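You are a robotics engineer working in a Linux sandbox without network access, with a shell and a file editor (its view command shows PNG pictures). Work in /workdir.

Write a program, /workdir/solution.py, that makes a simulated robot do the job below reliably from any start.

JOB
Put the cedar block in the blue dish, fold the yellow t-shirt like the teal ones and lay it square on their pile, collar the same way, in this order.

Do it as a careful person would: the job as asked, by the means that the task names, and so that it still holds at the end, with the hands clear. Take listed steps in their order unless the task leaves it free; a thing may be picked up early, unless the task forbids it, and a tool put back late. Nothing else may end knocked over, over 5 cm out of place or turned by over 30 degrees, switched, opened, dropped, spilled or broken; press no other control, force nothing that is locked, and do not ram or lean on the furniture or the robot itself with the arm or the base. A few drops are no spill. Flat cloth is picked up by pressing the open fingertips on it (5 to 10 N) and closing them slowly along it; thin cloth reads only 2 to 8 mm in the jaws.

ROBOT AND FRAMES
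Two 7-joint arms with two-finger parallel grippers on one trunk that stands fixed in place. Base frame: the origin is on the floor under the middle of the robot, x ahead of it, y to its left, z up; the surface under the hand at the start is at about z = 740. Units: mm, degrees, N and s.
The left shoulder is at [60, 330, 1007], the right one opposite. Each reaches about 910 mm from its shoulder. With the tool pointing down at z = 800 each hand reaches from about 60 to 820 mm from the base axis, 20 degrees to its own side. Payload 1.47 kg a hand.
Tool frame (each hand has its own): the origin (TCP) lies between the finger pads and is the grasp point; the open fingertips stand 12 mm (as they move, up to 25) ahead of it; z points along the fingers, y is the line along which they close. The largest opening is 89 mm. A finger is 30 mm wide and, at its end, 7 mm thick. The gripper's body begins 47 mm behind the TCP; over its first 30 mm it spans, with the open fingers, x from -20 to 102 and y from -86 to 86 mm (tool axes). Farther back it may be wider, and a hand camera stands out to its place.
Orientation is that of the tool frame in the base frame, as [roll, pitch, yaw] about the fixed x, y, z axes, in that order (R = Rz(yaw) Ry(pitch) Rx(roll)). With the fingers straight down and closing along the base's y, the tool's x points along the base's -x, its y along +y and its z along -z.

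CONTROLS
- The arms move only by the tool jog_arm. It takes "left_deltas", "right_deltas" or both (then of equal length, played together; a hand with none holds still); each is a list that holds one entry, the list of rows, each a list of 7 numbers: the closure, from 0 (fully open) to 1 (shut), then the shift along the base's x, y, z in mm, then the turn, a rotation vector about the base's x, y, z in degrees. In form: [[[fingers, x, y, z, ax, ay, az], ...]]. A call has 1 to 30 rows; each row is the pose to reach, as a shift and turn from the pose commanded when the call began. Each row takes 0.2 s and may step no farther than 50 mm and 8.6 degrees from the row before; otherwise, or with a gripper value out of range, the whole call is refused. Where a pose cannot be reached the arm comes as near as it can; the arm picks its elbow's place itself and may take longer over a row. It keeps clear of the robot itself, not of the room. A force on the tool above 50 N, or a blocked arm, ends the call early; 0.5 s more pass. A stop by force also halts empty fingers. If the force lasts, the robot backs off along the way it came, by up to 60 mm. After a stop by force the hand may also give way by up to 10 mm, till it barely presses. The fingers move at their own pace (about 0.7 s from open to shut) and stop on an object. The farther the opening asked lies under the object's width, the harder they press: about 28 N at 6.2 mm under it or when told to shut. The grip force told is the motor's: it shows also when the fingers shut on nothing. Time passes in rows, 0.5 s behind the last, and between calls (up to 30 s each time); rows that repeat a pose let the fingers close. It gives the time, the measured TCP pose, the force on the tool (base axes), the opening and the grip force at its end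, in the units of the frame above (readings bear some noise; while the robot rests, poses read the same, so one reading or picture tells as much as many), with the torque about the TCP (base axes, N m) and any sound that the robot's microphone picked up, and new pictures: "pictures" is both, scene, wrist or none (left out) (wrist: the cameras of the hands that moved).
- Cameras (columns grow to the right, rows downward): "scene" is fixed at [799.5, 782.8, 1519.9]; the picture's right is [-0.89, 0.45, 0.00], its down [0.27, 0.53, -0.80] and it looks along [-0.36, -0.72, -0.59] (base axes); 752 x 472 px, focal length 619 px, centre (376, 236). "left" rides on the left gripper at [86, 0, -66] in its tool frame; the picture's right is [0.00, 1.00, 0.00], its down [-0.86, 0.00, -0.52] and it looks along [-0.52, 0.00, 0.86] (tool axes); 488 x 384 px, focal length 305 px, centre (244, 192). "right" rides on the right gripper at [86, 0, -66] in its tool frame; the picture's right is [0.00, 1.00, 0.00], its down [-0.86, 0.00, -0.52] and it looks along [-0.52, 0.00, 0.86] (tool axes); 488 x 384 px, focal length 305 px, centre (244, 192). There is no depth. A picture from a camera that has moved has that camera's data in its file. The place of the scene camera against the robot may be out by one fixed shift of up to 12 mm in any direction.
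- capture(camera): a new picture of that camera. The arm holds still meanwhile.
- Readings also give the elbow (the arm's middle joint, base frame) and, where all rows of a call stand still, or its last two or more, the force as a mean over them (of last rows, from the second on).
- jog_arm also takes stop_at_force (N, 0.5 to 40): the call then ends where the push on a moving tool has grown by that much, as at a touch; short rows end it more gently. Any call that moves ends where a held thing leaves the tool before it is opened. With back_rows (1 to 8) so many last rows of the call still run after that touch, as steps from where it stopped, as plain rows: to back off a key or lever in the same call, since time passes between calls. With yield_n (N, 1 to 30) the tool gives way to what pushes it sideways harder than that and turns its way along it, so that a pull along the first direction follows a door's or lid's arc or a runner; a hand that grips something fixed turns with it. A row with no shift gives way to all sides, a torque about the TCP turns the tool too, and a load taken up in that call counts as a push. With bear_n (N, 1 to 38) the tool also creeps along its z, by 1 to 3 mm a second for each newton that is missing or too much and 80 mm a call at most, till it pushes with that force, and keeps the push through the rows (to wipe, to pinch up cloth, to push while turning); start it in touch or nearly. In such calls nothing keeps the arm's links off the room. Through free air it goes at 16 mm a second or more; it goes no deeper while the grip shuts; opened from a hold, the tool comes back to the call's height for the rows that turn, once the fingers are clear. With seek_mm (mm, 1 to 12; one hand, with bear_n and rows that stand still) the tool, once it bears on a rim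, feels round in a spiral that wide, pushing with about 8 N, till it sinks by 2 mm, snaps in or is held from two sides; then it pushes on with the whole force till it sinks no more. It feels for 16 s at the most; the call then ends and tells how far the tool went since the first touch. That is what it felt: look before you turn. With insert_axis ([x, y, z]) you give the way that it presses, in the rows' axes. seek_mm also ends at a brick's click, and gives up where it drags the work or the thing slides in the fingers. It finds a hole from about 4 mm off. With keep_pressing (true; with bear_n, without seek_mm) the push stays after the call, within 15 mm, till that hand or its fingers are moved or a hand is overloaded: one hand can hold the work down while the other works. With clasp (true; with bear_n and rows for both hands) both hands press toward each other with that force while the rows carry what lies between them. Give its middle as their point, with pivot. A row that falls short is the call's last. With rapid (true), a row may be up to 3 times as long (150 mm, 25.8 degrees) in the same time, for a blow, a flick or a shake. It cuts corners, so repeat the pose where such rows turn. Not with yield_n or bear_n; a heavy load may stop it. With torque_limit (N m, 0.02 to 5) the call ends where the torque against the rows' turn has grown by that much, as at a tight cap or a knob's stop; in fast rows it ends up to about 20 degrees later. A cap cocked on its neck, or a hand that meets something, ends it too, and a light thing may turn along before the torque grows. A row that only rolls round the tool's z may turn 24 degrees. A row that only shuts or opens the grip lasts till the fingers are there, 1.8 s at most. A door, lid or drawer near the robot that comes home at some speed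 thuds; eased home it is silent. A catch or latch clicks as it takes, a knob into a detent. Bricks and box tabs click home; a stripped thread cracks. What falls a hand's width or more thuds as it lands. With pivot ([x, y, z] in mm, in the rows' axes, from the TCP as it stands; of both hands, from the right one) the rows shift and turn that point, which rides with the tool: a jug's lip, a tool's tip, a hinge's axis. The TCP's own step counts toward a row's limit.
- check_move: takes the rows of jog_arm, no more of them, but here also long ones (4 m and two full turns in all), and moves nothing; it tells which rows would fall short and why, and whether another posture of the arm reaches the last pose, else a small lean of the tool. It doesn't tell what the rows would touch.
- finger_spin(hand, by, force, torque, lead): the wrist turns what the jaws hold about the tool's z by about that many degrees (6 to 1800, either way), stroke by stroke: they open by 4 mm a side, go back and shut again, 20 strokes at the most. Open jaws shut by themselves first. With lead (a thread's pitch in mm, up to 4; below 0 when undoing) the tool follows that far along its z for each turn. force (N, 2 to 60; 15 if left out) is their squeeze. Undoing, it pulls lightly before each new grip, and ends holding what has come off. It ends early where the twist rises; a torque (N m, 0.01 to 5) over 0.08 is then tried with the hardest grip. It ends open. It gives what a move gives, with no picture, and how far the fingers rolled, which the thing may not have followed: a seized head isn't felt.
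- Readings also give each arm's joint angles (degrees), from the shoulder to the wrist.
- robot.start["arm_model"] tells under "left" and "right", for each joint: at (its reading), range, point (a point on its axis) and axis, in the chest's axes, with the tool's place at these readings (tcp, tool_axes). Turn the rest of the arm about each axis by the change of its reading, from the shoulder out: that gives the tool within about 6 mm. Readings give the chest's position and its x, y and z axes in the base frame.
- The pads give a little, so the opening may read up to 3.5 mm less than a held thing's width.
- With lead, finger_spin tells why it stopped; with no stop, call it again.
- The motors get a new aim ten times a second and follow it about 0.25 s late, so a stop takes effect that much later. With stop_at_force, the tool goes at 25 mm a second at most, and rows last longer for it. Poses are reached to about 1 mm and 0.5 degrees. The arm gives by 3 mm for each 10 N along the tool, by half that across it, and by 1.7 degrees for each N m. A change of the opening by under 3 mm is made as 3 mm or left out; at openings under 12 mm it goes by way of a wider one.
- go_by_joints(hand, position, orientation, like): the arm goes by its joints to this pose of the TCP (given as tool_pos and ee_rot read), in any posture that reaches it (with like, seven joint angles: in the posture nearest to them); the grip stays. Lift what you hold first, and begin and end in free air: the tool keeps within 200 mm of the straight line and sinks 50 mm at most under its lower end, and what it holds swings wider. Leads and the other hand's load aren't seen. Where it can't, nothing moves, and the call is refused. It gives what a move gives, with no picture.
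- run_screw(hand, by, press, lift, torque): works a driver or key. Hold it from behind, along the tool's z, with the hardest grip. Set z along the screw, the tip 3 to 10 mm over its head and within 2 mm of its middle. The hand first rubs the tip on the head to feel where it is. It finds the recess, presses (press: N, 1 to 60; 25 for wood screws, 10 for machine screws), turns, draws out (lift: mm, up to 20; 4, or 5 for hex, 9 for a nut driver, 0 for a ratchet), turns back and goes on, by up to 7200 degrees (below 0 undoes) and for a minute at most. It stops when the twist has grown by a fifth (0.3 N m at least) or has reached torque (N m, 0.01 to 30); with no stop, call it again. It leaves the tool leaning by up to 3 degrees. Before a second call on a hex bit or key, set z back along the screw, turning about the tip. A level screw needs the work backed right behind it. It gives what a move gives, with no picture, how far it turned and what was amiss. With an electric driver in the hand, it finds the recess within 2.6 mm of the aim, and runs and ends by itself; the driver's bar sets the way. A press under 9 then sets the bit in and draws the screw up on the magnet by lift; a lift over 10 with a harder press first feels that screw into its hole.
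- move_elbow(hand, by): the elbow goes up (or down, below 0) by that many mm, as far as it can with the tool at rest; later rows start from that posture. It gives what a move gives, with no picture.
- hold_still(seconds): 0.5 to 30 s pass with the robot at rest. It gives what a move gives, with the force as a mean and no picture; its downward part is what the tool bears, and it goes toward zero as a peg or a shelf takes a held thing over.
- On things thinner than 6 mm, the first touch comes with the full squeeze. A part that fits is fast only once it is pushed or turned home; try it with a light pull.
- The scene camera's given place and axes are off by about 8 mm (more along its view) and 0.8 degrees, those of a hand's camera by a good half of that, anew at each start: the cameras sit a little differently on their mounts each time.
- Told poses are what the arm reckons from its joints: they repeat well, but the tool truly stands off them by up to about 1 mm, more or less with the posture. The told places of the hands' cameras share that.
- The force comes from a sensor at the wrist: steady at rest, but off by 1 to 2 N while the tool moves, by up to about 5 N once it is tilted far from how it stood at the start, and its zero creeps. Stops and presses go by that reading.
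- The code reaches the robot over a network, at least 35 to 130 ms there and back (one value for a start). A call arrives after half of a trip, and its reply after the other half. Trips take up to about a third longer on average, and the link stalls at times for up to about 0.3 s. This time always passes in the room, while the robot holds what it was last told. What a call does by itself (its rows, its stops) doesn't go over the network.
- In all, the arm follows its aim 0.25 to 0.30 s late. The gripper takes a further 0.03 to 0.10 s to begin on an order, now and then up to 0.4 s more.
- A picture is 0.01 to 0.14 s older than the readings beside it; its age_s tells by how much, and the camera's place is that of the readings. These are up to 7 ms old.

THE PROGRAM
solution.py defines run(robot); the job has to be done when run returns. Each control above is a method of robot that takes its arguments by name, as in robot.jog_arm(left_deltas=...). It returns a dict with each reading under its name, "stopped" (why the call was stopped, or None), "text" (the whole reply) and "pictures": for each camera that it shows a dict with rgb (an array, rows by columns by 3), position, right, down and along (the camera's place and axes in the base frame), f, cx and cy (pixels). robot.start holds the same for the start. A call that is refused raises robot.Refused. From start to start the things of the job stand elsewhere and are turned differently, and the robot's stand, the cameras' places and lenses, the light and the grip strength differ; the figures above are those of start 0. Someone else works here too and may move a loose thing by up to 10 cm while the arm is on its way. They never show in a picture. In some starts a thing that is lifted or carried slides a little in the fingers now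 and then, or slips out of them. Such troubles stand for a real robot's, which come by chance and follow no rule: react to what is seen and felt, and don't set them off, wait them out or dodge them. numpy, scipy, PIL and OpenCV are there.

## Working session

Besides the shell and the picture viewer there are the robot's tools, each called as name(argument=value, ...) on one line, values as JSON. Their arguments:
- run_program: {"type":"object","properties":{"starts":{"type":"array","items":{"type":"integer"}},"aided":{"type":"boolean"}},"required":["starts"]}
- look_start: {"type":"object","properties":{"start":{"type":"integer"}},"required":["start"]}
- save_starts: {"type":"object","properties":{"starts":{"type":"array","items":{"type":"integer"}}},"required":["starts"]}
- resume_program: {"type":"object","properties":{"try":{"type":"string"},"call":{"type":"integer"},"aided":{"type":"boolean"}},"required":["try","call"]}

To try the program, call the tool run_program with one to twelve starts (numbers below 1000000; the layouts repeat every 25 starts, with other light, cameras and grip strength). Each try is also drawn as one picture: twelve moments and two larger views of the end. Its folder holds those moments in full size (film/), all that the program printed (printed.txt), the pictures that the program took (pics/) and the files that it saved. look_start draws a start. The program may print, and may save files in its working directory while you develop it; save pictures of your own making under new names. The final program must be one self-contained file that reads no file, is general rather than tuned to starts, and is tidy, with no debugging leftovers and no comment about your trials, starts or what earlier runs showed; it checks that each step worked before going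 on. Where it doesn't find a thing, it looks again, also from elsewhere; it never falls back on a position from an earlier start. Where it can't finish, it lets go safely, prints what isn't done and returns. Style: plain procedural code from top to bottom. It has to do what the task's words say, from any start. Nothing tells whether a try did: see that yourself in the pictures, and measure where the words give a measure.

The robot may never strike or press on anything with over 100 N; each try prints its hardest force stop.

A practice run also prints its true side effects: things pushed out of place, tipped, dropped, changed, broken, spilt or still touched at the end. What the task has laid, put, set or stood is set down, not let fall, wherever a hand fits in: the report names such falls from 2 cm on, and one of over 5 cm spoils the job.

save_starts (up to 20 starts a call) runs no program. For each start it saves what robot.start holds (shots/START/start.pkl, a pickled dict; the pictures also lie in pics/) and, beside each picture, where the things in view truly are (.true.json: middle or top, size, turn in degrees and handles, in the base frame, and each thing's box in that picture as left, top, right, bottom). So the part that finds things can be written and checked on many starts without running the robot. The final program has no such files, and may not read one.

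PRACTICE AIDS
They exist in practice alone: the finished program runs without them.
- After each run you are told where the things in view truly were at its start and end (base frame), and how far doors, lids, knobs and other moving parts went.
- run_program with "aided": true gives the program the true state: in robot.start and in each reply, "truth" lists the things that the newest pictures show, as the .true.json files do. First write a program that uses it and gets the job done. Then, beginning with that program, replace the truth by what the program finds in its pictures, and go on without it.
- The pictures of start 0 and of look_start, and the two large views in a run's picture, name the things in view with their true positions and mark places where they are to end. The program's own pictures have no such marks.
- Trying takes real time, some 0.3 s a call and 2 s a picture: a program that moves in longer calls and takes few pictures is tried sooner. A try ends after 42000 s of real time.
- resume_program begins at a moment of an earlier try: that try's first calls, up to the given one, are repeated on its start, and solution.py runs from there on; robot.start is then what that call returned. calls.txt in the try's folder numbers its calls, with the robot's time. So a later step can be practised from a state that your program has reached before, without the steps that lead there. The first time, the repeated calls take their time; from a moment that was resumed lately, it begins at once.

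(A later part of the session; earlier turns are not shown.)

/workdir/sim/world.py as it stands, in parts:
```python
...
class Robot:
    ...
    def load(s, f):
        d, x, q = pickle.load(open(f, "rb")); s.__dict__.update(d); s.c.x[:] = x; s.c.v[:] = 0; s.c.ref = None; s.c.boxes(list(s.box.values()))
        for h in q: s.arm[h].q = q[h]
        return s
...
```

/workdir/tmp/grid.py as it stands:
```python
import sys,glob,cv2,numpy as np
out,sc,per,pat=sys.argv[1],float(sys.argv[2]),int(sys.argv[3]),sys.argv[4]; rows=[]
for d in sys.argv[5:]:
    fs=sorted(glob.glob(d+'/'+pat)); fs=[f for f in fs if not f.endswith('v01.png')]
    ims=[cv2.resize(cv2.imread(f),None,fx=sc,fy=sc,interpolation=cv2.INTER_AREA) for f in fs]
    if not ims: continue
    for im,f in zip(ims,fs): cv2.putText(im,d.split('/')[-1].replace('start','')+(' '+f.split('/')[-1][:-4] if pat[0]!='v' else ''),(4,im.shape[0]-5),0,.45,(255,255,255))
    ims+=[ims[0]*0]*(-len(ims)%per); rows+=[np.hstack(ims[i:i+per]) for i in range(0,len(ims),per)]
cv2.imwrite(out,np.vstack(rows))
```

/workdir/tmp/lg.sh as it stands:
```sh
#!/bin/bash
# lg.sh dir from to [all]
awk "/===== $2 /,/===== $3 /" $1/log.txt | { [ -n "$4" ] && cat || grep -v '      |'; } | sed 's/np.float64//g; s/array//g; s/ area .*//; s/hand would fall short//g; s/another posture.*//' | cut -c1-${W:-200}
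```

View /workdir/tmp/o.png

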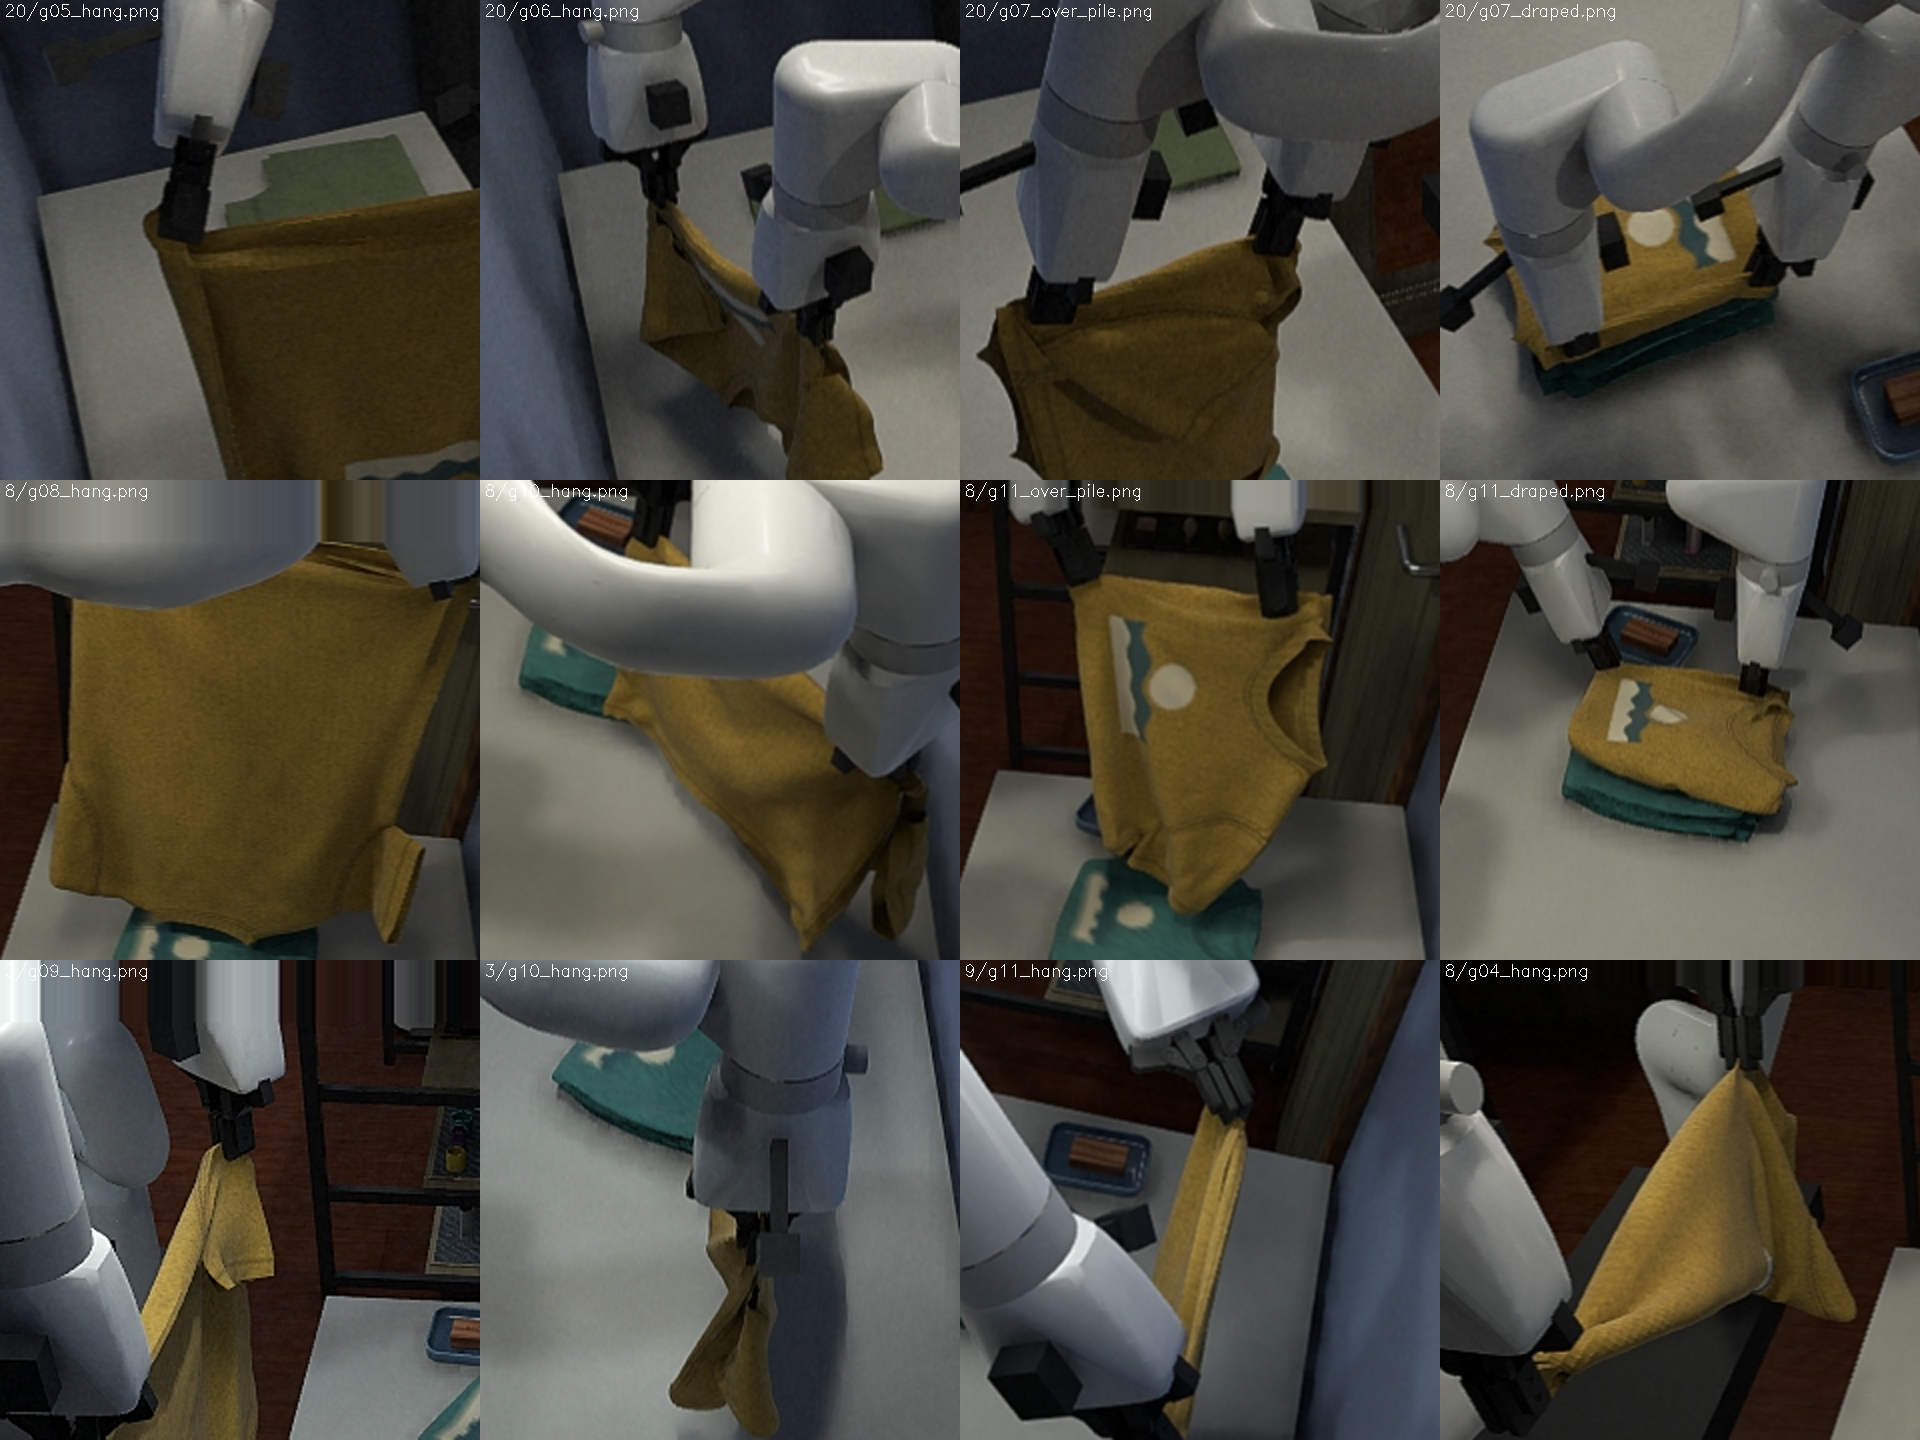

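```bash
cd /workdir; R=runs/012_start; W=170 tmp/lg.sh ${R}3 10 12 all | sed 's/ q\[[^]]*\]//g'; echo; W=170 tmp/lg.sh ${R}17 3 6; echo;  W=170 tmp/lg.sh ${R}8 4 5;  W=170 tmp/lg.sh ${R}8 7 11
```

```text
321.9 ===== 10 ['heap', 'strand', 'strand', 'diagonal', 'lost', 'strand', 'diagonal', 'strand', 'diagonal', 'side']
321.9 print [ 602. -170.] 92.2 sun 44 -3 band [ 41. 112.] 3048 1200
321.9 chest [1.   0.96 1.  ]
321.9 body [-7. -5. -3. -4. -6. -6. -6. -4. -2.  2.]
321.9 waist [ 604. -222.] {1: (163.02407053001107), -1: (164.03349492181533)}
321.9 check 3 left : row 1 (row 1: the arm would meet the other arm; short by 61.0 mm and 4.0 degrees; 
321.9 check 3 every row is in reach
321.9 halved cost 16 held 92 drop 236 ((14.07752200942172), ([ 620., -272.]), 0, 1, (276.0))
321.9 check 13 every row is in reach
321.9 pinch {'left': (([ 461., -227.]), -74, 30), 'right': (([ 748., -217.]), 4, (0.))}
328.1       | l [460, -226, 770] w40.3 f[0, 0, 0] r [748, -217, 768] w39.9 f[0, 0, 0] 
330.3       | l [480, -225, 770] w4.0 f[-1, 0, 4] r [750, -216, 767] w4.0 f[0, 0, 6] 
330.3 plan 14.08 [ 620. -272.] 0 1 276.0
335.6       | l [648, -124, 1033] w3.1 f[0, 0, 0] r [658, -407, 1035] w3.6 f[0, 0, 0] 
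339.0       | l [345, -137, 782] w3.1 f[0, 0, 0] r [345, -407, 780] w3.6 f[0, 0, 1] 
341.0       | l [362, -132, 848] w44.3 f[0, 0, 0] r [346, -408, 850] w45.1 f[0, 0, 0] 
346.3       | l [398, 138, 1297] w88.4 f[0, 1, 0] r [399, -271, 1297] w88.8 f[0, 0, 0] 
351.5       | l [398, 139, 1297] w88.4 f[0, 0, 0] r [399, -271, 1297] w88.8 f[0, 0, 0] 
351.5 ===== 11 ['heap', 'strand', 'strand', 'diagonal', 'lost', 'strand', 'diagonal', 'strand', 'diagonal', 'side', 'halved']
351.5 print [ 383. -268.] -4.7 sun 48 5 band [ 35. 110.] 2496 1192
351.5 chest [1. 1. 1.]
351.5 halved 238.15 [0.12 1.  ]
351.5 fit 0.83 [310. 148.] [ 310. -148.] 80
351.5 pick [ 52 155] [ 521. -117.] [ 518. -120.]
351.5 pick [  52 -155] [ 522. -427.] [ 526. -432.]
351.5 pick [153 253] [420. -19.] [492. -70.]
351.5 pick [ 153 -253] [ 421. -525.] [ 500. -464.]
355.5       | l [391, 527, 1250] w88.4 f[0, 0, 1] r [399, -272, 1297] w88.8 f[0, 0, 0] 
355.5 pinch {'right': (([481., -89.]), 60, (0.))}
358.7       | l [391, 527, 1250] w88.4 f[0, 0, 0] r [481, -90, 769] w40.3 f[0, 0, 2] 
362.0       | l [391, 527, 1250] w88.4 f[0, 1, 0] r [481, -89, 769] w4.8 f[0, 1, 5] 
362.0 plan 0.12 [404. -56.] -60 -1 570
365.9       | l [391, 527, 1249] w88.4 f[-1, 0, 0] r [380, -25, 1331] w4.8 f[0, 0, 0] 
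371.4       | l [391, 527, 1249] w88.4 f[0, 0, 0] r [688, -550, 780] w4.8 f[0, 0, 1] 
374.1       | l [390, 528, 1249] w88.4 f[0, 0, 0] r [689, -549, 849] w44.7 f[0, 0, 0] 
377.8       | l [398, 106, 1297] w88.4 f[0, 0, 0] r [398, -303, 1297] w88.8 f[0, 0, 0] 
377.8 ===== 12 ['heap', 'strand', 'strand', 'diagonal', 'lost', 'strand', 'diagonal', 'strand', 'diagonal', 'side', 'halved', 'strand']

127.8 ===== 3 ['heap', 'strand', 'strand']
127.8 strand (([456., -12.]), (105.6415344106032), np.float32(0.7115236)) (([ 470., -508.]), (-86.15916009763349), np.float32(0.69528234)) 496.2
127.8 check 3 every row is in reach
127.8 diagonal cost 35 held 1 drop 320 ((34.82522457126359), ([ 452., -464.]), 50, -1, 320)
127.8 check 11 left : row 5, 6, 7, 8, 9 (row 5: joint 1 at its end (1 is at the shoulder); short by 49.0 mm and 7.0 degrees; 
127.8 diagonal cost 40 held 1 drop 320 ((39.267810968223635), ([ 452., -440.]), 40, -1, 320)
127.8 check 11 left : row 5, 6, 7, 8, 9 (row 5: joint 1 at its end (1 is at the shoulder); short by 24.0 mm and 2.0 degrees; 
127.8 diagonal cost 42 held 1 drop 320 ((42.070509769951784), ([ 452., -512.]), 60, -1, 360)
127.8 check 11 left : row 5, 6, 7, 8, 9, 10 (row 5: joint 1 at its end (1 is at the shoulder); short by 92.0 mm and 13.0 degrees; 
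127.8 diagonal cost 57 held 1 drop 320 ((56.65599286070278), ([ 452., -440.]), 30, -1, 256.0)
127.8 check 10 left : row 5, 6, 7, 8, 9, 10 (row 5: joint 1 at its end (1 is at the shoulder); short by 186.0 mm and 17.0 degrees; 
127.8 diagonal cost 69 held 1 drop 320 ((68.80514528414956), ([ 716., -296.]), 0, 1, 256.0)
127.8 check 10 left : row 5, 6, 7, 8 (row 5: joint 1 at its end (1 is at the shoulder); short by 37.0 mm and 4.0 degrees; 
127.8 diagonal cost 74 held 1 drop 320 ((73.44723717548844), ([ 716., -272.]), 10, 1, 256.0)
127.8 check 10 left : row 5, 6, 7, 8 (row 5: joint 1 at its end (1 is at the shoulder); short by 18.0 mm and 1.0 degrees; 
127.8 diagonal cost 84 held 1 drop 320 ((83.51316390009934), ([ 452., -440.]), 20, -1, 320)
127.8 check 10 left : row 5, 6, 7, 8, 9, 10 (row 5: joint 1 at its end (1 is at the shoulder); short by 157.0 mm and 10.0 degrees; 
127.8 diagonal cost 91 held 1 drop 320 ((90.6098729196005), ([ 740., -248.]), 20, 1, 256.0)
127.8 check 10 left : row 5, 6, 7, 8 (row 5: joint 1 at its end (1 is at the shoulder); short by 11.0 mm and 1.0 degrees; 
127.8 diagonal cost 97 held 1 drop 320 ((96.33790218403259), ([ 524., -488.]), 70, -1, 320)
127.8 check 12 left : row 5, 6, 7, 8, 9, 10, 11 (row 5: joint 1 at its end (1 is at the shoulder); short by 3.0 mm and 0.0 degrees; 
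127.8 diagonal cost 98 held 1 drop 320 ((97.19617466217007), ([ 452., -368.]), 10, -1, 320)
127.8 check 10 left : row 5, 6, 7, 8, 9, 10 (row 5: joint 1 at its end (1 is at the shoulder); short by 86.0 mm and 3.0 degrees; 
127.8 diagonal cost 106 held 1 drop 320 ((105.356465040171), ([ 452., -320.]), 0, -1, 320)
127.8 check 10 left : row 5, 7, 8, 9, 10 (row 5: joint 1 at its end (1 is at the shoulder); short by 13.0 mm and 0.0 degrees; 
127.8 diagonal cost 118 held 1 drop 320 ((117.93930744099785), ([ 452., -272.]), -10, -1, 320)
127.8 check 10 left : row 8, 9, 10 (row 8: joint 1 at its end (1 is at the shoulder); short by 111.0 mm and 1.0 degrees; 
132.7 pinch {'right': (([ 469., -486.]), -86, (0.))}
138.8 plan 0.45 [ 572. -560.] -80 1 570
153.8 ===== 4 ['heap', 'strand', 'strand', 'strand']
153.8 strand (([454.,  28.]), (110.28750208649888), np.float32(0.6844548)) (([ 492., -440.]), (-92.87937148335577), np.float32(0.63573086)) 469.54
153.8 check 3 every row is in reach
153.8 diagonal cost 35 held 4 drop 320 ((34.8030430305235), ([ 452., -464.]), 50, -1, 320)
153.8 check 11 left : row 6, 7, 8, 9 (row 6: joint 1 at its end (1 is at the shoulder); short by 243.0 mm and 26.0 degrees; 
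153.8 diagonal cost 40 held 4 drop 320 ((39.2568940922116), ([ 452., -440.]), 40, -1, 320)
153.8 check 11 left : row 6, 7, 8, 9 (row 6: joint 1 at its end (1 is at the shoulder); short by 192.0 mm and 17.0 degrees; 
153.8 diagonal cost 42 held 4 drop 320 ((42.031164198500534), ([ 452., -512.]), 60, -1, 360)
153.8 check 11 left : row 5, 6, 7, 8, 9, 10 (row 5: joint 1 at its end (1 is at the shoulder); short by 40.0 mm and 4.0 degrees; 
153.8 diagonal cost 57 held 4 drop 320 ((56.651684121337134), ([ 452., -440.]), 30, -1, 256.0)
153.8 check 10 left : row 5, 6, 7, 8, 9, 10 (row 5: joint 1 at its end (1 is at the shoulder); short by 160.0 mm and 12.0 degrees; 
153.8 diagonal cost 69 held 4 drop 320 ((68.80515016524758), ([ 716., -296.]), 0, 1, 256.0)
153.8 check 10 left : row 5, 6, 7, 8 (row 5: joint 1 at its end (1 is at the shoulder); short by 34.0 mm and 3.0 degrees; 
153.8 diagonal cost 74 held 4 drop 320 ((73.44714647677637), ([ 716., -272.]), 10, 1, 256.0)
153.8 check 10 left : row 5, 6, 7, 8 (row 5: joint 1 at its end (1 is at the shoulder); short by 17.0 mm and 1.0 degrees; 
153.8 diagonal cost 84 held 4 drop 320 ((83.51204960719988), ([ 452., -440.]), 20, -1, 320)
153.8 check 10 left : row 5, 6, 7, 8, 9, 10 (row 5: joint 1 at its end (1 is at the shoulder); short by 134.0 mm and 7.0 degrees; 
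153.8 diagonal cost 91 held 4 drop 320 ((90.60875862670103), ([ 740., -248.]), 20, 1, 256.0)
153.8 check 10 left : row 5, 6, 7, 8 (row 5: joint 1 at its end (1 is at the shoulder); short by 11.0 mm and 1.0 degrees; 
153.8 diagonal cost 97 held 4 drop 320 ((96.27425037798564), ([ 524., -488.]), 70, -1, 320)
153.8 check 12 left : row 6, 7, 8, 9, 10, 11 (row 6: joint 1 at its end (1 is at the shoulder); short by 132.0 mm and 17.0 degrees; 
153.8 diagonal cost 98 held 4 drop 320 ((97.19608396345801), ([ 452., -368.]), 10, -1, 320)
153.8 check 10 left : row 5, 6, 7, 8, 9, 10 (row 5: joint 1 at its end (1 is at the shoulder); short by 72.0 mm and 1.0 degrees; 
153.8 diagonal cost 106 held 4 drop 320 ((105.35646992126904), ([ 452., -320.]), 0, -1, 320)
153.8 check 10 left : row 5, 7, 8, 9, 10 (row 5: joint 1 at its end (1 is at the shoulder); short by 10.0 mm and 1.0 degrees; 
153.8 diagonal cost 118 held 4 drop 320 ((117.9397227254301), ([ 452., -272.]), -10, -1, 320)
153.8 check 10 left : row 8, 9, 10 (row 8: joint 1 at its end (1 is at the shoulder); short by 113.0 mm and 1.0 degrees; 
158.0 pinch {'right': (([ 493., -418.]), -86, (0.))}
164.3 plan 0.45 [ 572. -560.] -80 1 570
180.2 ===== 5 ['heap', 'strand', 'strand', 'strand', 'strand']
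180.2 strand (([448.,  28.]), (121.79131830611432), np.float32(0.60788864)) (([ 566., -376.]), (-62.51346922566314), np.float32(0.6550658)) 420.88
183.3 pinch {'right': (([ 556., -356.]), -63, (0.))}
193.6 plan 0.45 [ 572. -560.] -80 1 570
208.7 ===== 6 ['heap', 'strand', 'strand', 'strand', 'strand', 'strand']

123.5 ===== 4 ['heap', 'strand', 'strand', 'diagonal']
123.5 fit 0.83 [ 59. 118.] [ 448. -155.] 50
123.5 pick [ 52 155] [749. -55.] [758. -46.]
123.5 pick [ 467 -170] [ 750. -581.] [ 726. -578.]
123.5 pick [  52 -155] [ 562. -233.] [ 578. -240.]
123.5 check 3 every row is in reach
123.5 side cost 42 held 24 drop 396 ((38.81198667554591), ([524.,  -8.]), 90, 1, (436.1565716435127))
123.5 check 12 left : row 11, 12 (row 11: the arm would meet the other arm; short by 147.0 mm and 0.0 degrees; 
123.5 side cost 59 held 24 drop 396 ((56.212916310175586), ([476.,  -8.]), 100, 1, (436.1565716435127))
123.5 check 12 left : row 11, 12 (row 11: the arm would meet the other arm; short by 212.0 mm and 11.0 degrees; 
123.5 side cost 68 held 24 drop 396 ((64.50643117897506), ([572., -32.]), 80, 1, (436.1565716435127))
123.5 check 11 left : row 10, 11 (row 10: the arm would meet the other arm; short by 91.0 mm and 0.0 degrees; 
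123.5 side cost 69 held 24 drop 396 ((66.18396117957187), ([ 332., -248.]), 0, -1, (396.1565716435127))
123.5 check 10 every row is in reach
123.5 pinch {'left': (([ 600., -249.]), -62, (24.)), 'right': (([ 735., -556.]), -68, (4.))}
136.8 plan 66.18 [ 332. -248.] 0 -1 396.16
144.0 taut 331 398 403 True
160.0 ===== 5 ['heap', 'strand', 'strand', 'diagonal', 'side']
219.4 ===== 7 ['heap', 'strand', 'strand', 'diagonal', 'side', 'strand', 'diagonal']
219.4 fit 0.88 [448. 155.] [  59. -118.] 0
219.4 pick [467 170] [739. -58.] [740. -50.]
219.4 pick [ 52 155] [ 512. -406.] [ 522. -402.]
219.4 pick [  52 -155] [ 713. -585.] [ 714. -594.]
219.4 check 3 every row is in reach
219.4 side cost 38 held -30 drop 396 ((25.706611175064673), ([ 332., -296.]), 0, -1, (396.15657164351273))
219.4 check 11 every row is in reach
219.4 pinch {'left': (([730., -72.]), -76, (32.)), 'right': (([ 543., -391.]), 58, (0.))}
226.4 plan 25.71 [ 332. -296.] 0 -1 396.16
232.6 taut 357 402 403 False
243.2 ===== 8 ['heap', 'strand', 'strand', 'diagonal', 'side', 'strand', 'diagonal', 'side']
243.2 fit 0.9 [448. 155.] [ 71. 140.] 25
243.2 pick [467 170] [737. -87.] [754. -74.]
243.2 pick [ 467 -170] [ 426. -101.] [450. -90.]
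243.2 check 3 every row is in reach
243.2 check 3 left : row 1, 2 (row 1: the arm would meet the other arm; short by 12.0 mm and 1.0 degrees; 
243.2 check 3 every row is in reach
243.2 flat cost 58 held 93 drop 448 ((34.071649126459725), ([572.,  -8.]), 80, 1, (488.10723115780877))
243.2 check 10 every row is in reach
243.2 pinch {'left': (([ 465., -108.]), -67, 30), 'right': (([742., -95.]), 4, (6.))}
256.0 pinch {'left': (([ 473., -118.]), -67, 30)}
257.0 SHORT 1 of 5 98 time_s: 257.0
left_tool_pos: [473.8, -109.9, 911.5]
left_ee_rot: [-179.9, -29.9, -67.3]
left_contact_force: [-1.4, -0.6, -2.0]
left_wrist_torque: [-0.06, -0.24, 0.1]
left_grip_width: 39.8
left_grasp_force: 0.0
left_joint angles: [-6.9, 23.7, 53.2, 119.6, -16.7, 19.0, -13.4]
left_elbow: [210.9, 305.9
264.2 plan 34.07 [572.  -8.] 80 1 488.11
269.4 taut 254 307 335 True
283.7 ===== 9 ['heap', 'strand', 'strand', 'diagonal', 'side', 'strand', 'diagonal', 'side', 'flat']
283.7 print [ 495. -262.] 84.9 sun 50 0 band [ 33. 120.] 2884 1348
283.7 chest [0.98 1.   1.  ]
283.7 body [-20.  11.   9.  10.  12.  13.]
283.7 fit 0.9 [448. 155.] [ 448. -155.] 50
283.7 pick [467 170] [ 318. -470.] [ 310. -472.]
283.7 pick [ 467 -170] [ 652. -531.] [ 650. -524.]
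283.7 check 3 left : row 1 (row 1: the arm would meet the other arm; short by 99.0 mm and 7.0 degrees; 
283.7 check 3 every row is in reach
283.7 flat cost 64 held 82 drop 448 ((34.07123143489502), ([572.,  -8.]), 80, 1, (488.10723115780877))
283.7 check 10 every row is in reach
283.7 pinch {'left': (([ 331., -461.]), -81, (40.)), 'right': (([ 635., -505.]), -7, (0.))}
292.4 plan 34.07 [572.  -8.] 80 1 488.11
298.6 taut 290 319 335 True
313.2 ===== 10 ['heap', 'strand', 'strand', 'diagonal', 'side', 'strand', 'diagonal', 'side', 'flat', 'flat']
313.2 print [ 505. -282.] 79.5 sun 49 -1 band [ 40. 119.] 3108 1384
313.2 chest [1. 1. 1.]
313.2 body [-10.  16.  19.  22.  27. -27.]
313.2 fit 0.92 [448. 155.] [ 448. -155.] 50
313.2 waist [ 495. -333.] {1: (159.8337339041872), -1: 173}
313.2 check 3 every row is in reach
313.2 halved cost 12 held 80 drop 236 ((10.913243067022288), ([ 644., -248.]), 40, 1, (276.0))
313.2 check 11 every row is in reach
313.2 pinch {'left': (([ 358., -308.]), -10, (0.)), 'right': (([ 646., -361.]), -8, (0.))}
327.2 plan 10.91 [ 644. -248.] 40 1 276.0
343.1 ===== 11 ['heap', 'strand', 'strand', 'diagonal', 'side', 'strand', 'diagonal', 'side', 'flat', 'flat', 'halved']
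```

```bash
cd /workdir; R=runs/012_start; W=170 tmp/lg.sh ${R}0 5 14 | grep -v 'cost\|check'; W=190 tmp/lg.sh ${R}0 11 12; echo; W=170 tmp/lg.sh ${R}9 4 13 | grep -v 'cost\|check'
```

```text
150.5 ===== 5 ['heap', 'strand', 'strand', 'strand', 'diagonal']
150.5 fit 0.83 [448. 155.] [  71. -140.] 50
150.5 pick [467 170] [774. -56.] [818. -96.]
150.5 pick [ 52 155] [ 569. -392.] [ 570. -392.]
150.5 pick [  52 -155] [ 773. -584.] [ 772. -594.]
150.5 pick [467 170] [774. -56.] [818. -96.]
154.0 pinch {'right': (([ 798., -105.]), 22, (18.))}
161.2 plan 0.14 [ 692. -560.] -60 1 570
178.3 ===== 6 ['heap', 'strand', 'strand', 'strand', 'diagonal', 'strand']
178.3 strand (([402., -46.]), (65.2323384243087), np.float32(0.7409126)) (([ 678., -456.]), (-11.733588947936488), np.float32(0.68986857)) 494.24
178.3 pinch {'left': (([393., -66.]), -55, (0.)), 'right': (([ 656., -452.]), -57, (0.))}
186.3 plan 21.37 [ 404. -320.] 0 -1 360
192.1 taut 467 524 524 False
202.1 ===== 7 ['heap', 'strand', 'strand', 'strand', 'diagonal', 'strand', 'diagonal']
202.1 print [ 676. -346.] -142.7 sun 42 5 band [ 40. 113.] 3620 1280
202.1 chest [1. 1. 1.]
202.1 body [ -48. -101. -153.    6.    9.    8.    6.   23.]
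202.1 fit 0.85 [448. 155.] [ 162. -231.] 25
202.1 waist [ 717. -315.] {1: (136.56725758568888), -1: 173}
202.1 pinch {'left': (([ 625., -193.]), -53, (16.)), 'right': (([ 788., -408.]), -51, (10.))}
214.7 plan 18.85 [ 524. -440.] 70 -1 276.0
231.3 ===== 8 ['heap', 'strand', 'strand', 'strand', 'diagonal', 'strand', 'diagonal', 'halved']
231.3 print [ 620. -215.] -112.0 sun 46 -2 band [ 42. 116.] 3544 1316
231.3 chest [1. 1. 1.]
231.3 halved 242.04 [0.56 1.  ]
231.3 fit 0.86 [310. 148.] [ 310. -148.] 80
231.3 pick [ 52 155] [ 412. -295.] [ 416. -292.]
231.3 pick [  52 -155] [ 703. -401.] [ 704. -402.]
231.3 pick [153 253] [ 354. -167.] [ 402. -164.]
231.3 pick [ 153 -253] [ 830. -339.] [ 796. -306.]
236.0 pinch {'right': (([ 774., -308.]), 7, (2.))}
247.6 plan 0.14 [ 692. -560.] -60 1 570
262.9 ===== 9 ['heap', 'strand', 'strand', 'strand', 'diagonal', 'strand', 'diagonal', 'halved', 'strand']
262.9 strand (([420., -50.]), (58.91733684393087), np.float32(0.75174016)) (([ 622., -436.]), (-65.43438776944066), np.float32(0.649652)) 435.66
262.9 pinch {'left': (([409., -69.]), -59, (0.)), 'right': (([ 613., -416.]), -59, (0.))}
271.7 plan 21.36 [ 404. -320.] 0 -1 360
277.9 taut 402 498 524 True
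288.3 ===== 10 ['heap', 'strand', 'strand', 'strand', 'diagonal', 'strand', 'diagonal', 'halved', 'strand', 'diagonal']
288.3 fit 0.88 [108. 176.] [ 448. -155.] 0
288.3 pick [ 467 -170] [ 760. -581.] [ 766. -592.]
288.3 pick [  52 -155] [ 487. -273.] [ 490. -274.]
288.3 pinch {'left': (([ 512., -282.]), -49, (16.)), 'right': (([ 759., -569.]), -49, (8.))}
310.8 plan 61.52 [572.  -8.] 90 1 436.16
318.0 taut 377 403 403 False
335.6 ===== 11 ['heap', 'strand', 'strand', 'strand', 'diagonal', 'strand', 'diagonal', 'halved', 'strand', 'diagonal', 'side']
335.6 fit 0.91 [ 59. 118.] [448. 155.] 25
335.6 pick [467 170] [ 787. -454.] [ 782. -476.]
335.6 pick [ 467 -170] [ 756. -144.] [ 774. -184.]
335.6 pick [467 170] [ 787. -454.] [ 782. -476.]
335.6 pick [ 52 155] [ 373. -430.] [ 372. -458.]
335.6 pick [ 467 -170] [ 756. -144.] [ 774. -184.]
335.6 pick [  52 -155] [ 344. -198.] [ 350. -198.]
335.6 pinch {'left': (([ 374., -200.]), 1, (0.)), 'right': (([ 753., -195.]), 1, (0.))}
345.3 plan 49.43 [572.  -8.] 90 1 436.16
350.5 taut 379 402 404 False
365.9 ===== 12 ['heap', 'strand', 'strand', 'strand', 'diagonal', 'strand', 'diagonal', 'halved', 'strand', 'diagonal', 'side', 'side']
365.9 fit 0.91 [48. 95.] [448. 155.] 25
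365.9 pick [467 170] [ 795. -452.] [ 788. -456.]
365.9 pick [ 467 -170] [ 743. -143.] [ 750. -156.]
365.9 pinch {'left': (([ 735., -175.]), -52, (48.)), 'right': (([ 768., -443.]), -79, (6.))}
374.6 plan 72.98 [ 404. -464.] 30 -1 358.49
380.7 taut 260 314 335 True
387.1 end [{'name': 'cedar block', 'centre': [481.0, 289.0, 754.0], 'size': [70.0, 40.0, 20.0], 'yaw': -11.0, 'tilt': 0, 'foot_top_z': [744.0, 764.0]}, {'name': 'blue dis
335.6 ===== 11 ['heap', 'strand', 'strand', 'strand', 'diagonal', 'strand', 'diagonal', 'halved', 'strand', 'diagonal', 'side']
335.6 fit 0.91 [ 59. 118.] [448. 155.] 25
335.6 pick [467 170] [ 787. -454.] [ 782. -476.]
335.6 pick [ 467 -170] [ 756. -144.] [ 774. -184.]
335.6 pick [467 170] [ 787. -454.] [ 782. -476.]
335.6 pick [ 52 155] [ 373. -430.] [ 372. -458.]
335.6 pick [ 467 -170] [ 756. -144.] [ 774. -184.]
335.6 pick [  52 -155] [ 344. -198.] [ 350. -198.]
335.6 check 3 every row is in reach
335.6 side cost 85 held 91 drop 396 ((49.433355104914604), ([572.,  -8.]), 90, 1, (436.1565716435127))
335.6 check 10 every row is in reach
335.6 pinch {'left': (([ 374., -200.]), 1, (0.)), 'right': (([ 753., -195.]), 1, (0.))}
345.3 plan 49.43 [572.  -8.] 90 1 436.16
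350.5 taut 379 402 404 False
365.9 ===== 12 ['heap', 'strand', 'strand', 'strand', 'diagonal', 'strand', 'diagonal', 'halved', 'strand', 'diagonal', 'side', 'side']

124.8 ===== 4 ['heap', 'strand', 'strand', 'diagonal']
124.8 fit 0.78 [448. 155.] [  89. -158.] 80
124.8 pick [467 170] [638. -43.] [638. -40.]
124.8 pick [ 52 155] [ 570. -411.] [ 564. -418.]
124.8 pick [  52 -155] [ 818. -537.] [ 824. -534.]
124.8 pinch {'left': (([639., -64.]), -99, (0.)), 'right': (([ 582., -402.]), 77, (0.))}
137.3 plan 20.49 [ 380. -224.] 0 -1 396.16
143.2 taut 341 402 403 False
154.2 ===== 5 ['heap', 'strand', 'strand', 'diagonal', 'side']
154.2 fit 0.87 [448. 155.] [ 71. 140.] 25
154.2 pick [467 170] [786. -16.] [762. -12.]
154.2 pick [ 467 -170] [475. -30.] [554. -24.]
154.2 pick [467 170] [786. -16.] [762. -12.]
154.2 pick [ 52 155] [ 786. -431.] [ 786. -430.]
154.2 pick [ 467 -170] [475. -30.] [554. -24.]
154.2 pick [  52 -155] [ 507. -444.] [ 508. -436.]
154.2 pinch {'left': (([766., -36.]), -62, (30.)), 'right': (([ 768., -415.]), -82, (8.))}
161.7 plan 16.73 [596.  40.] 90 1 436.16
168.1 taut 372 404 404 False
174.3 SHORT 16 of 19 56 time_s: 174.3
left_tool_pos: [392.9, -340.5, 813.8]
left_ee_rot: [156.9, -17.4, 35.4]
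left_contact_force: [1.8, 0.5, -0.3]
left_wrist_torque: [-0.04, 0.03, -0.11]
left_grip_width: 4.5
left_grasp_force: 28.0
left_joint angles: [59.2, 55.5, 14.9, 66.9, -47.0, 47.1, 127.0]
left_elbow: [187.0, 90.9, 113
178.2 SHORT 2 of 4 62 time_s: 178.2
left_tool_pos: [390.6, -384.7, 786.3]
left_ee_rot: [155.3, -17.3, 35.7]
left_contact_force: [0.3, 0.4, 0.0]
left_wrist_torque: [-0.05, 0.05, -0.04]
left_grip_width: 44.4
left_grasp_force: 0.2
left_joint angles: [64.2, 69.6, 13.9, 46.2, -45.3, 51.2, 123.8]
left_elbow: [176.1, 61.2, 1062
179.8 SHORT 0 of 19 795 time_s: 179.8
left_tool_pos: [390.5, -385.2, 798.9]
left_ee_rot: [155.3, -17.3, 35.7]
left_contact_force: [0.5, 0.3, 0.1]
left_wrist_torque: [-0.04, 0.07, -0.02]
left_grip_width: 44.4
left_grasp_force: 0.1
left_joint angles: [64.2, 68.5, 14.1, 46.2, -44.9, 52.1, 123.1]
left_elbow: [175.0, 62.0, 1066
184.9 ===== 6 ['heap', 'strand', 'strand', 'diagonal', 'side', 'side']
184.9 print [ 640. -267.] 14.5 sun 40 -10 band [ 44. 102.] 3040 852
184.9 chest [1. 1. 1.]
184.9 body [-21. -22. -24. -28. -31. -47. -59. -71. -91.]
184.9 fit 0.9 [444.  51.] [ 71. 140.] 0
184.9 pick [ 467 -170] [ 330. -188.] [ 350. -244.]
184.9 waist [ 589. -280.] {1: (148.96097740338985), -1: (142.15039672680254)}
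184.9 pinch {'left': (([ 557., -155.]), -74, (0.)), 'right': (([ 620., -398.]), -77, (0.))}
198.1 plan 8.4 [ 692. -128.] 50 1 276.0
214.8 ===== 7 ['heap', 'strand', 'strand', 'diagonal', 'side', 'side', 'halved']
214.8 print [ 545. -311.] 51.0 sun 46 -2 band [ 43. 107.] 2852 1168
214.8 chest [1. 1. 1.]
214.8 halved 230.45 [0.81 0.  ]
214.8 fit 0.79 [310. 148.] [ 310. -148.] 80
214.8 pick [ 52 155] [ 510. -103.] [ 510. -108.]
214.8 pick [  52 -155] [ 747. -303.] [ 744. -308.]
214.8 pick [153 253] [ 370. -118.] [ 414. -144.]
214.8 pick [ 153 -253] [ 757. -443.] [ 754. -324.]
218.1 pinch {'right': (([ 435., -152.]), -20, (0.))}
223.9 plan 0.12 [452. -80.] -60 -1 570
239.3 ===== 8 ['heap', 'strand', 'strand', 'diagonal', 'side', 'side', 'halved', 'strand']
239.3 strand (([ 718., -584.]), (-134.50778607962906), np.float32(0.6597061)) (([ 540., -200.]), (125.31340608293836), np.float32(0.7099768)) 423.25
242.5 pinch {'right': (([ 553., -218.]), -52, (0.))}
249.6 plan 0.12 [452. -80.] -60 -1 570
265.0 ===== 9 ['heap', 'strand', 'strand', 'diagonal', 'side', 'side', 'halved', 'strand', 'strand']
265.0 strand (([ 770., -560.]), (-14.861734710948987), np.float32(0.6527456)) (([ 452., -202.]), (136.64788525101415), np.float32(0.649652)) 478.84
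265.0 pinch {'left': (([ 468., -217.]), -48, (0.)), 'right': (([ 749., -554.]), -48, (6.))}
277.2 plan 2.61 [ 380. -464.] 30 -1 360
283.0 taut 438 518 524 True
293.3 ===== 10 ['heap', 'strand', 'strand', 'diagonal', 'side', 'side', 'halved', 'strand', 'strand', 'diagonal']
293.3 fit 0.79 [23. 51.] [ 448. -155.] 80
293.3 pick [467 170] [ 556. -491.] [ 582. -508.]
293.3 pick [ 467 -170] [ 830. -504.] [ 822. -522.]
293.3 pick [467 170] [ 556. -491.] [ 582. -508.]
293.3 pick [153 253] [ 450. -184.] [ 450. -230.]
293.3 pick [ 467 -170] [ 830. -504.] [ 822. -522.]
293.3 pinch {'left': (([ 473., -224.]), -63, (0.)), 'right': (([ 596., -489.]), -66, (0.))}
306.7 plan 67.81 [ 428. -512.] 70 -1 469.86
312.6 taut 291 322 321 False
326.8 ===== 11 ['heap', 'strand', 'strand', 'diagonal', 'side', 'side', 'halved', 'strand', 'strand', 'diagonal', 'side']
326.8 fit 0.87 [162. 231.] [448. 155.] 25
326.8 pick [467 170] [ 743. -121.] [ 768. -122.]
326.8 pick [ 467 -170] [ 725. -423.] [ 732. -420.]
326.8 pinch {'left': (([ 748., -135.]), -64, (42.)), 'right': (([ 714., -404.]), 79, (0.))}
334.3 plan 81.33 [ 740. -272.] 0 1 358.49
339.4 taut 262 303 335 True
349.9 ===== 12 ['heap', 'strand', 'strand', 'diagonal', 'side', 'side', 'halved', 'strand', 'strand', 'diagonal', 'side', 'flat']
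349.9 print [ 589. -255.] -3.3 sun 45 6 band [ 42. 113.] 2940 1200
349.9 chest [1. 1. 1.]
349.9 body [-10.  -9.  -9. -13.  -2.   2.  10.  17.]
349.9 fit 0.88 [420. 154.] [ 448. -155.] 50
349.9 pick [ 467 -170] [ 371. -443.] [ 358. -428.]
349.9 waist [ 537. -252.] {1: (156.75307900288215), -1: (168.20323605721484)}
349.9 pinch {'left': (([ 545., -116.]), -93, (0.)), 'right': (([ 528., -400.]), -89, (0.))}
359.3 plan 10.12 [ 716. -200.] 20 1 276.0
368.0 end [{'name': 'cedar block', 'centre': [651.0, 282.0, 754.0], 'size': [70.0, 40.0, 20.0], 'yaw': 2.0, 'tilt': 0, 'foot_top_z': [744.0, 764.0]}, {'name': 'blue dish'
```

```bash
cd /workdir; grep -n '^def \|"""' dev/core_v1.py | sed -n '/hang\|spread\|shoulder\|flat/Ip' | cut -c1-200 | head -30; python3 - <<'EOF'
import pickle
st=pickle.load(open('/workdir/shots/0/start.pkl','rb')); print(st['arm_model']['left']['range'], st['arm_model']['right']['range'])
EOF
grep '      |' runs/012_start17/log.txt | sed -n '22,34p' | cut -c1-200; grep 'packet area' runs/012_start20/log.txt | cut -c1-900; grep -o "{'name': 'folded teal[^}]*}" runs/012_start20/log.txt | tail -2; ls runs; python3 tmp/grid.py tmp/o.png 0.62 8 'v*.png' runs/009_start*
```

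```text
77:    """By how much the wrist leaves its range with the TCP at offset from the shoulder and the tool along axis."""
85:    """The orientation nearest to rot, leaning from or toward the shoulder, in which the hand reaches point."""
289:    """Centre of the print's white band and the direction of the collar, if the print lies flat and in full view."""
615:    """Where to lay cloth that hangs by drop from one hand (span 0) or two, so that it lies clear and can be taken next.
658:    """Lift the held cloth until it hangs free and lay it down as planned; tells whether the hands kept hold of it."""
701:    """Hang the shirt from the corner that lies farthest from a point, and lay it out as a fan."""
718:def spread(a, b, cuffs):
719:    """Hang the shirt from two corners and lay it down. From its two cuffs this bares the hem, else a cuff."""
738:def spread_strand(shirt):
749:def spread_cuffs(shirt):
750:    """After a spread from a cuff and a hem corner, take the cuff that trailed and the held end farther from it."""
760:def lay_flat(hem):
761:    """Hang the shirt from its hem and lay it flat, with the collar away from the robot."""
778:def chest_is_flat(shirt, chest):
[[-175.0, 175.0], [-116.0, 118.0], [-175.0, 175.0], [-3.0, 181.0], [-175.0, 175.0], [-95.0, 178.0], [-175.0, 175.0]] [[-175.0, 175.0], [-116.0, 118.0], [-175.0, 175.0], [-3.0, 181.0], [-175.0, 175.0], [-95.0, 178.0], [-175.0, 175.0]]
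 55.8       | l [391, 526, 1250] w88.8 f[0, 0, 0] q[72, -72, -31, 104, -58, 107, 19] r [478, -483, 1296] w88.8 f[0, 1, 0] q[-5, -23, -15, 98, 6, 72, -21] 
 59.5       | l [390, 526, 1250] w88.8 f[0, 0, 0] q[72, -72, -31, 104, -58, 107, 19] r [779, -489, 808] w88.8 f[0, 0, 1] q[-8, 61, -10, 52, 12, 60, -15] 
 62.3       | l [390, 526, 1250] w88.8 f[0, 0, 0] q[72, -72, -31, 104, -58, 107, 19] r [779, -489, 809] w15.2 f[0, 0, 1] q[-8, 61, -10, 52, 12, 60, -15] 
 64.6       | l [390, 526, 1250] w88.8 f[0, 0, 0] q[72, -72, -31, 104, -58, 107, 19] r [767, -464, 1124] w15.2 f[0, 1, 0] q[-5, 37, -12, 49, 8, 71, -11] 
 68.5       | l [390, 526, 1250] w88.8 f[0, 0, 0] q[72, -72, -31, 104, -58, 107, 19] r [475, -208, 787] w16.1 f[3, -3, 13] q[20, 11, -4, 138, 0, 30, 19] 
 71.5       | l [390, 526, 1250] w88.8 f[0, 0, 0] q[72, -72, -31, 104, -58, 107, 19] r [469, -209, 850] w45.3 f[0, -1, 1] q[20, 2, -4, 136, 0, 42, 19] 
 75.4       | l [477, 87, 1296] w88.8 f[0, 0, 0] q[96, -19, -41, 87, -40, 85, 51] r [479, -324, 1296] w88.8 f[0, 1, 0] q[16, -29, -9, 103, -8, 71, 7] 
 79.3       | l [391, 527, 1250] w88.8 f[0, 0, 0] q[72, -73, -30, 104, -58, 107, 19] r [478, -324, 1296] w88.8 f[0, 1, 0] q[16, -29, -9, 103, -8, 71, 7] 
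 82.6       | l [391, 527, 1250] w88.8 f[0, 0, 0] q[72, -73, -30, 104, -58, 107, 19] r [683, -233, 810] w40.5 f[0, 0, 0] q[17, 41, -10, 85, 8, 55, -20] 
 84.8       | l [391, 527, 1250] w88.8 f[0, 0, 0] q[72, -73, -30, 104, -58, 107, 19] r [683, -232, 792] w40.5 f[0, 0, 0] q[17, 43, -10, 85, 9, 53, -20] stopped in row 8 (right hand): the force on the 
 96.8       | l [391, 527, 1250] w88.8 f[0, 0, 0] q[72, -73, -30, 104, -58, 107, 19] r [685, -232, 769] w0.0 f[-2, 0, 6] q[16, 46, -10, 85, 9, 50, -20] 
 99.2       | l [391, 527, 1250] w88.8 f[0, 0, 0] q[72, -73, -30, 104, -58, 107, 19] r [683, -232, 834] w44.9 f[0, 0, 0] q[16, 40, -10, 84, 8, 58, -19] 
101.0       | l [391, 527, 1250] w88.8 f[0, 0, 0] q[72, -73, -30, 104, -58, 107, 19] r [673, -238, 811] w40.0 f[0, 0, 0] q[16, 39, -9, 88, 7, 53, -19] 
259.8 ===== 8 packet area [{'name': 'yellow t-shirt', 'centre': [627.0, 80.0, 797.0], 'corners': [[520.0, 169.0, 799.0], [519.0, 6.0, 818.0], [748.0, -9.0, 794.0], [743.0, 173.0, 796.0]], 'top_z': 836.0, 'own_corners': [[741.0, 129.0, 783.0], [729.0, 93.0, 783.0], [649.0, 63.0, 782.0], [640.0, 49.0, 803.0]], 'lies_open': 0.25, 'neck': [748.0, 65.0, 790.0]}]
{'name': 'folded teal t-shirt', 'centre': [627.0, 75.0, 771.0], 'size': [215.0, 244.0, 21.0], 'yaw': -90.0, 'tilt': 0, 'foot_top_z': [761.0, 781.0]}
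{'name': 'folded teal t-shirt', 'centre': [636.0, 78.0, 750.0], 'size': [215.0, 244.0, 21.0], 'yaw': -93.0, 'tilt': 0, 'foot_top_z': [738.0, 762.0]}
004_start0
005_start0
005_start1
005_start11
005_start12
005_start2
005_start23
005_start3
005_start4
005_start5
005_start6
005_start7
005_start8
006_start0
006_start1
006_start14
006_start15
006_start20
006_start22
007_start10
007_start13
007_start2
007_start20
007_start5
007_start6
008_start0
008_start11
008_start12
008_start13
008_start16
008_start17
008_start18
008_start2
008_start21
008_start23
008_start4
008_start6
009_start0
009_start1
009_start10
009_start2
009_start20
009_start6
010_start10
011_start20
012_start0
012_start17
012_start20
012_start3
012_start8
012_start9
```

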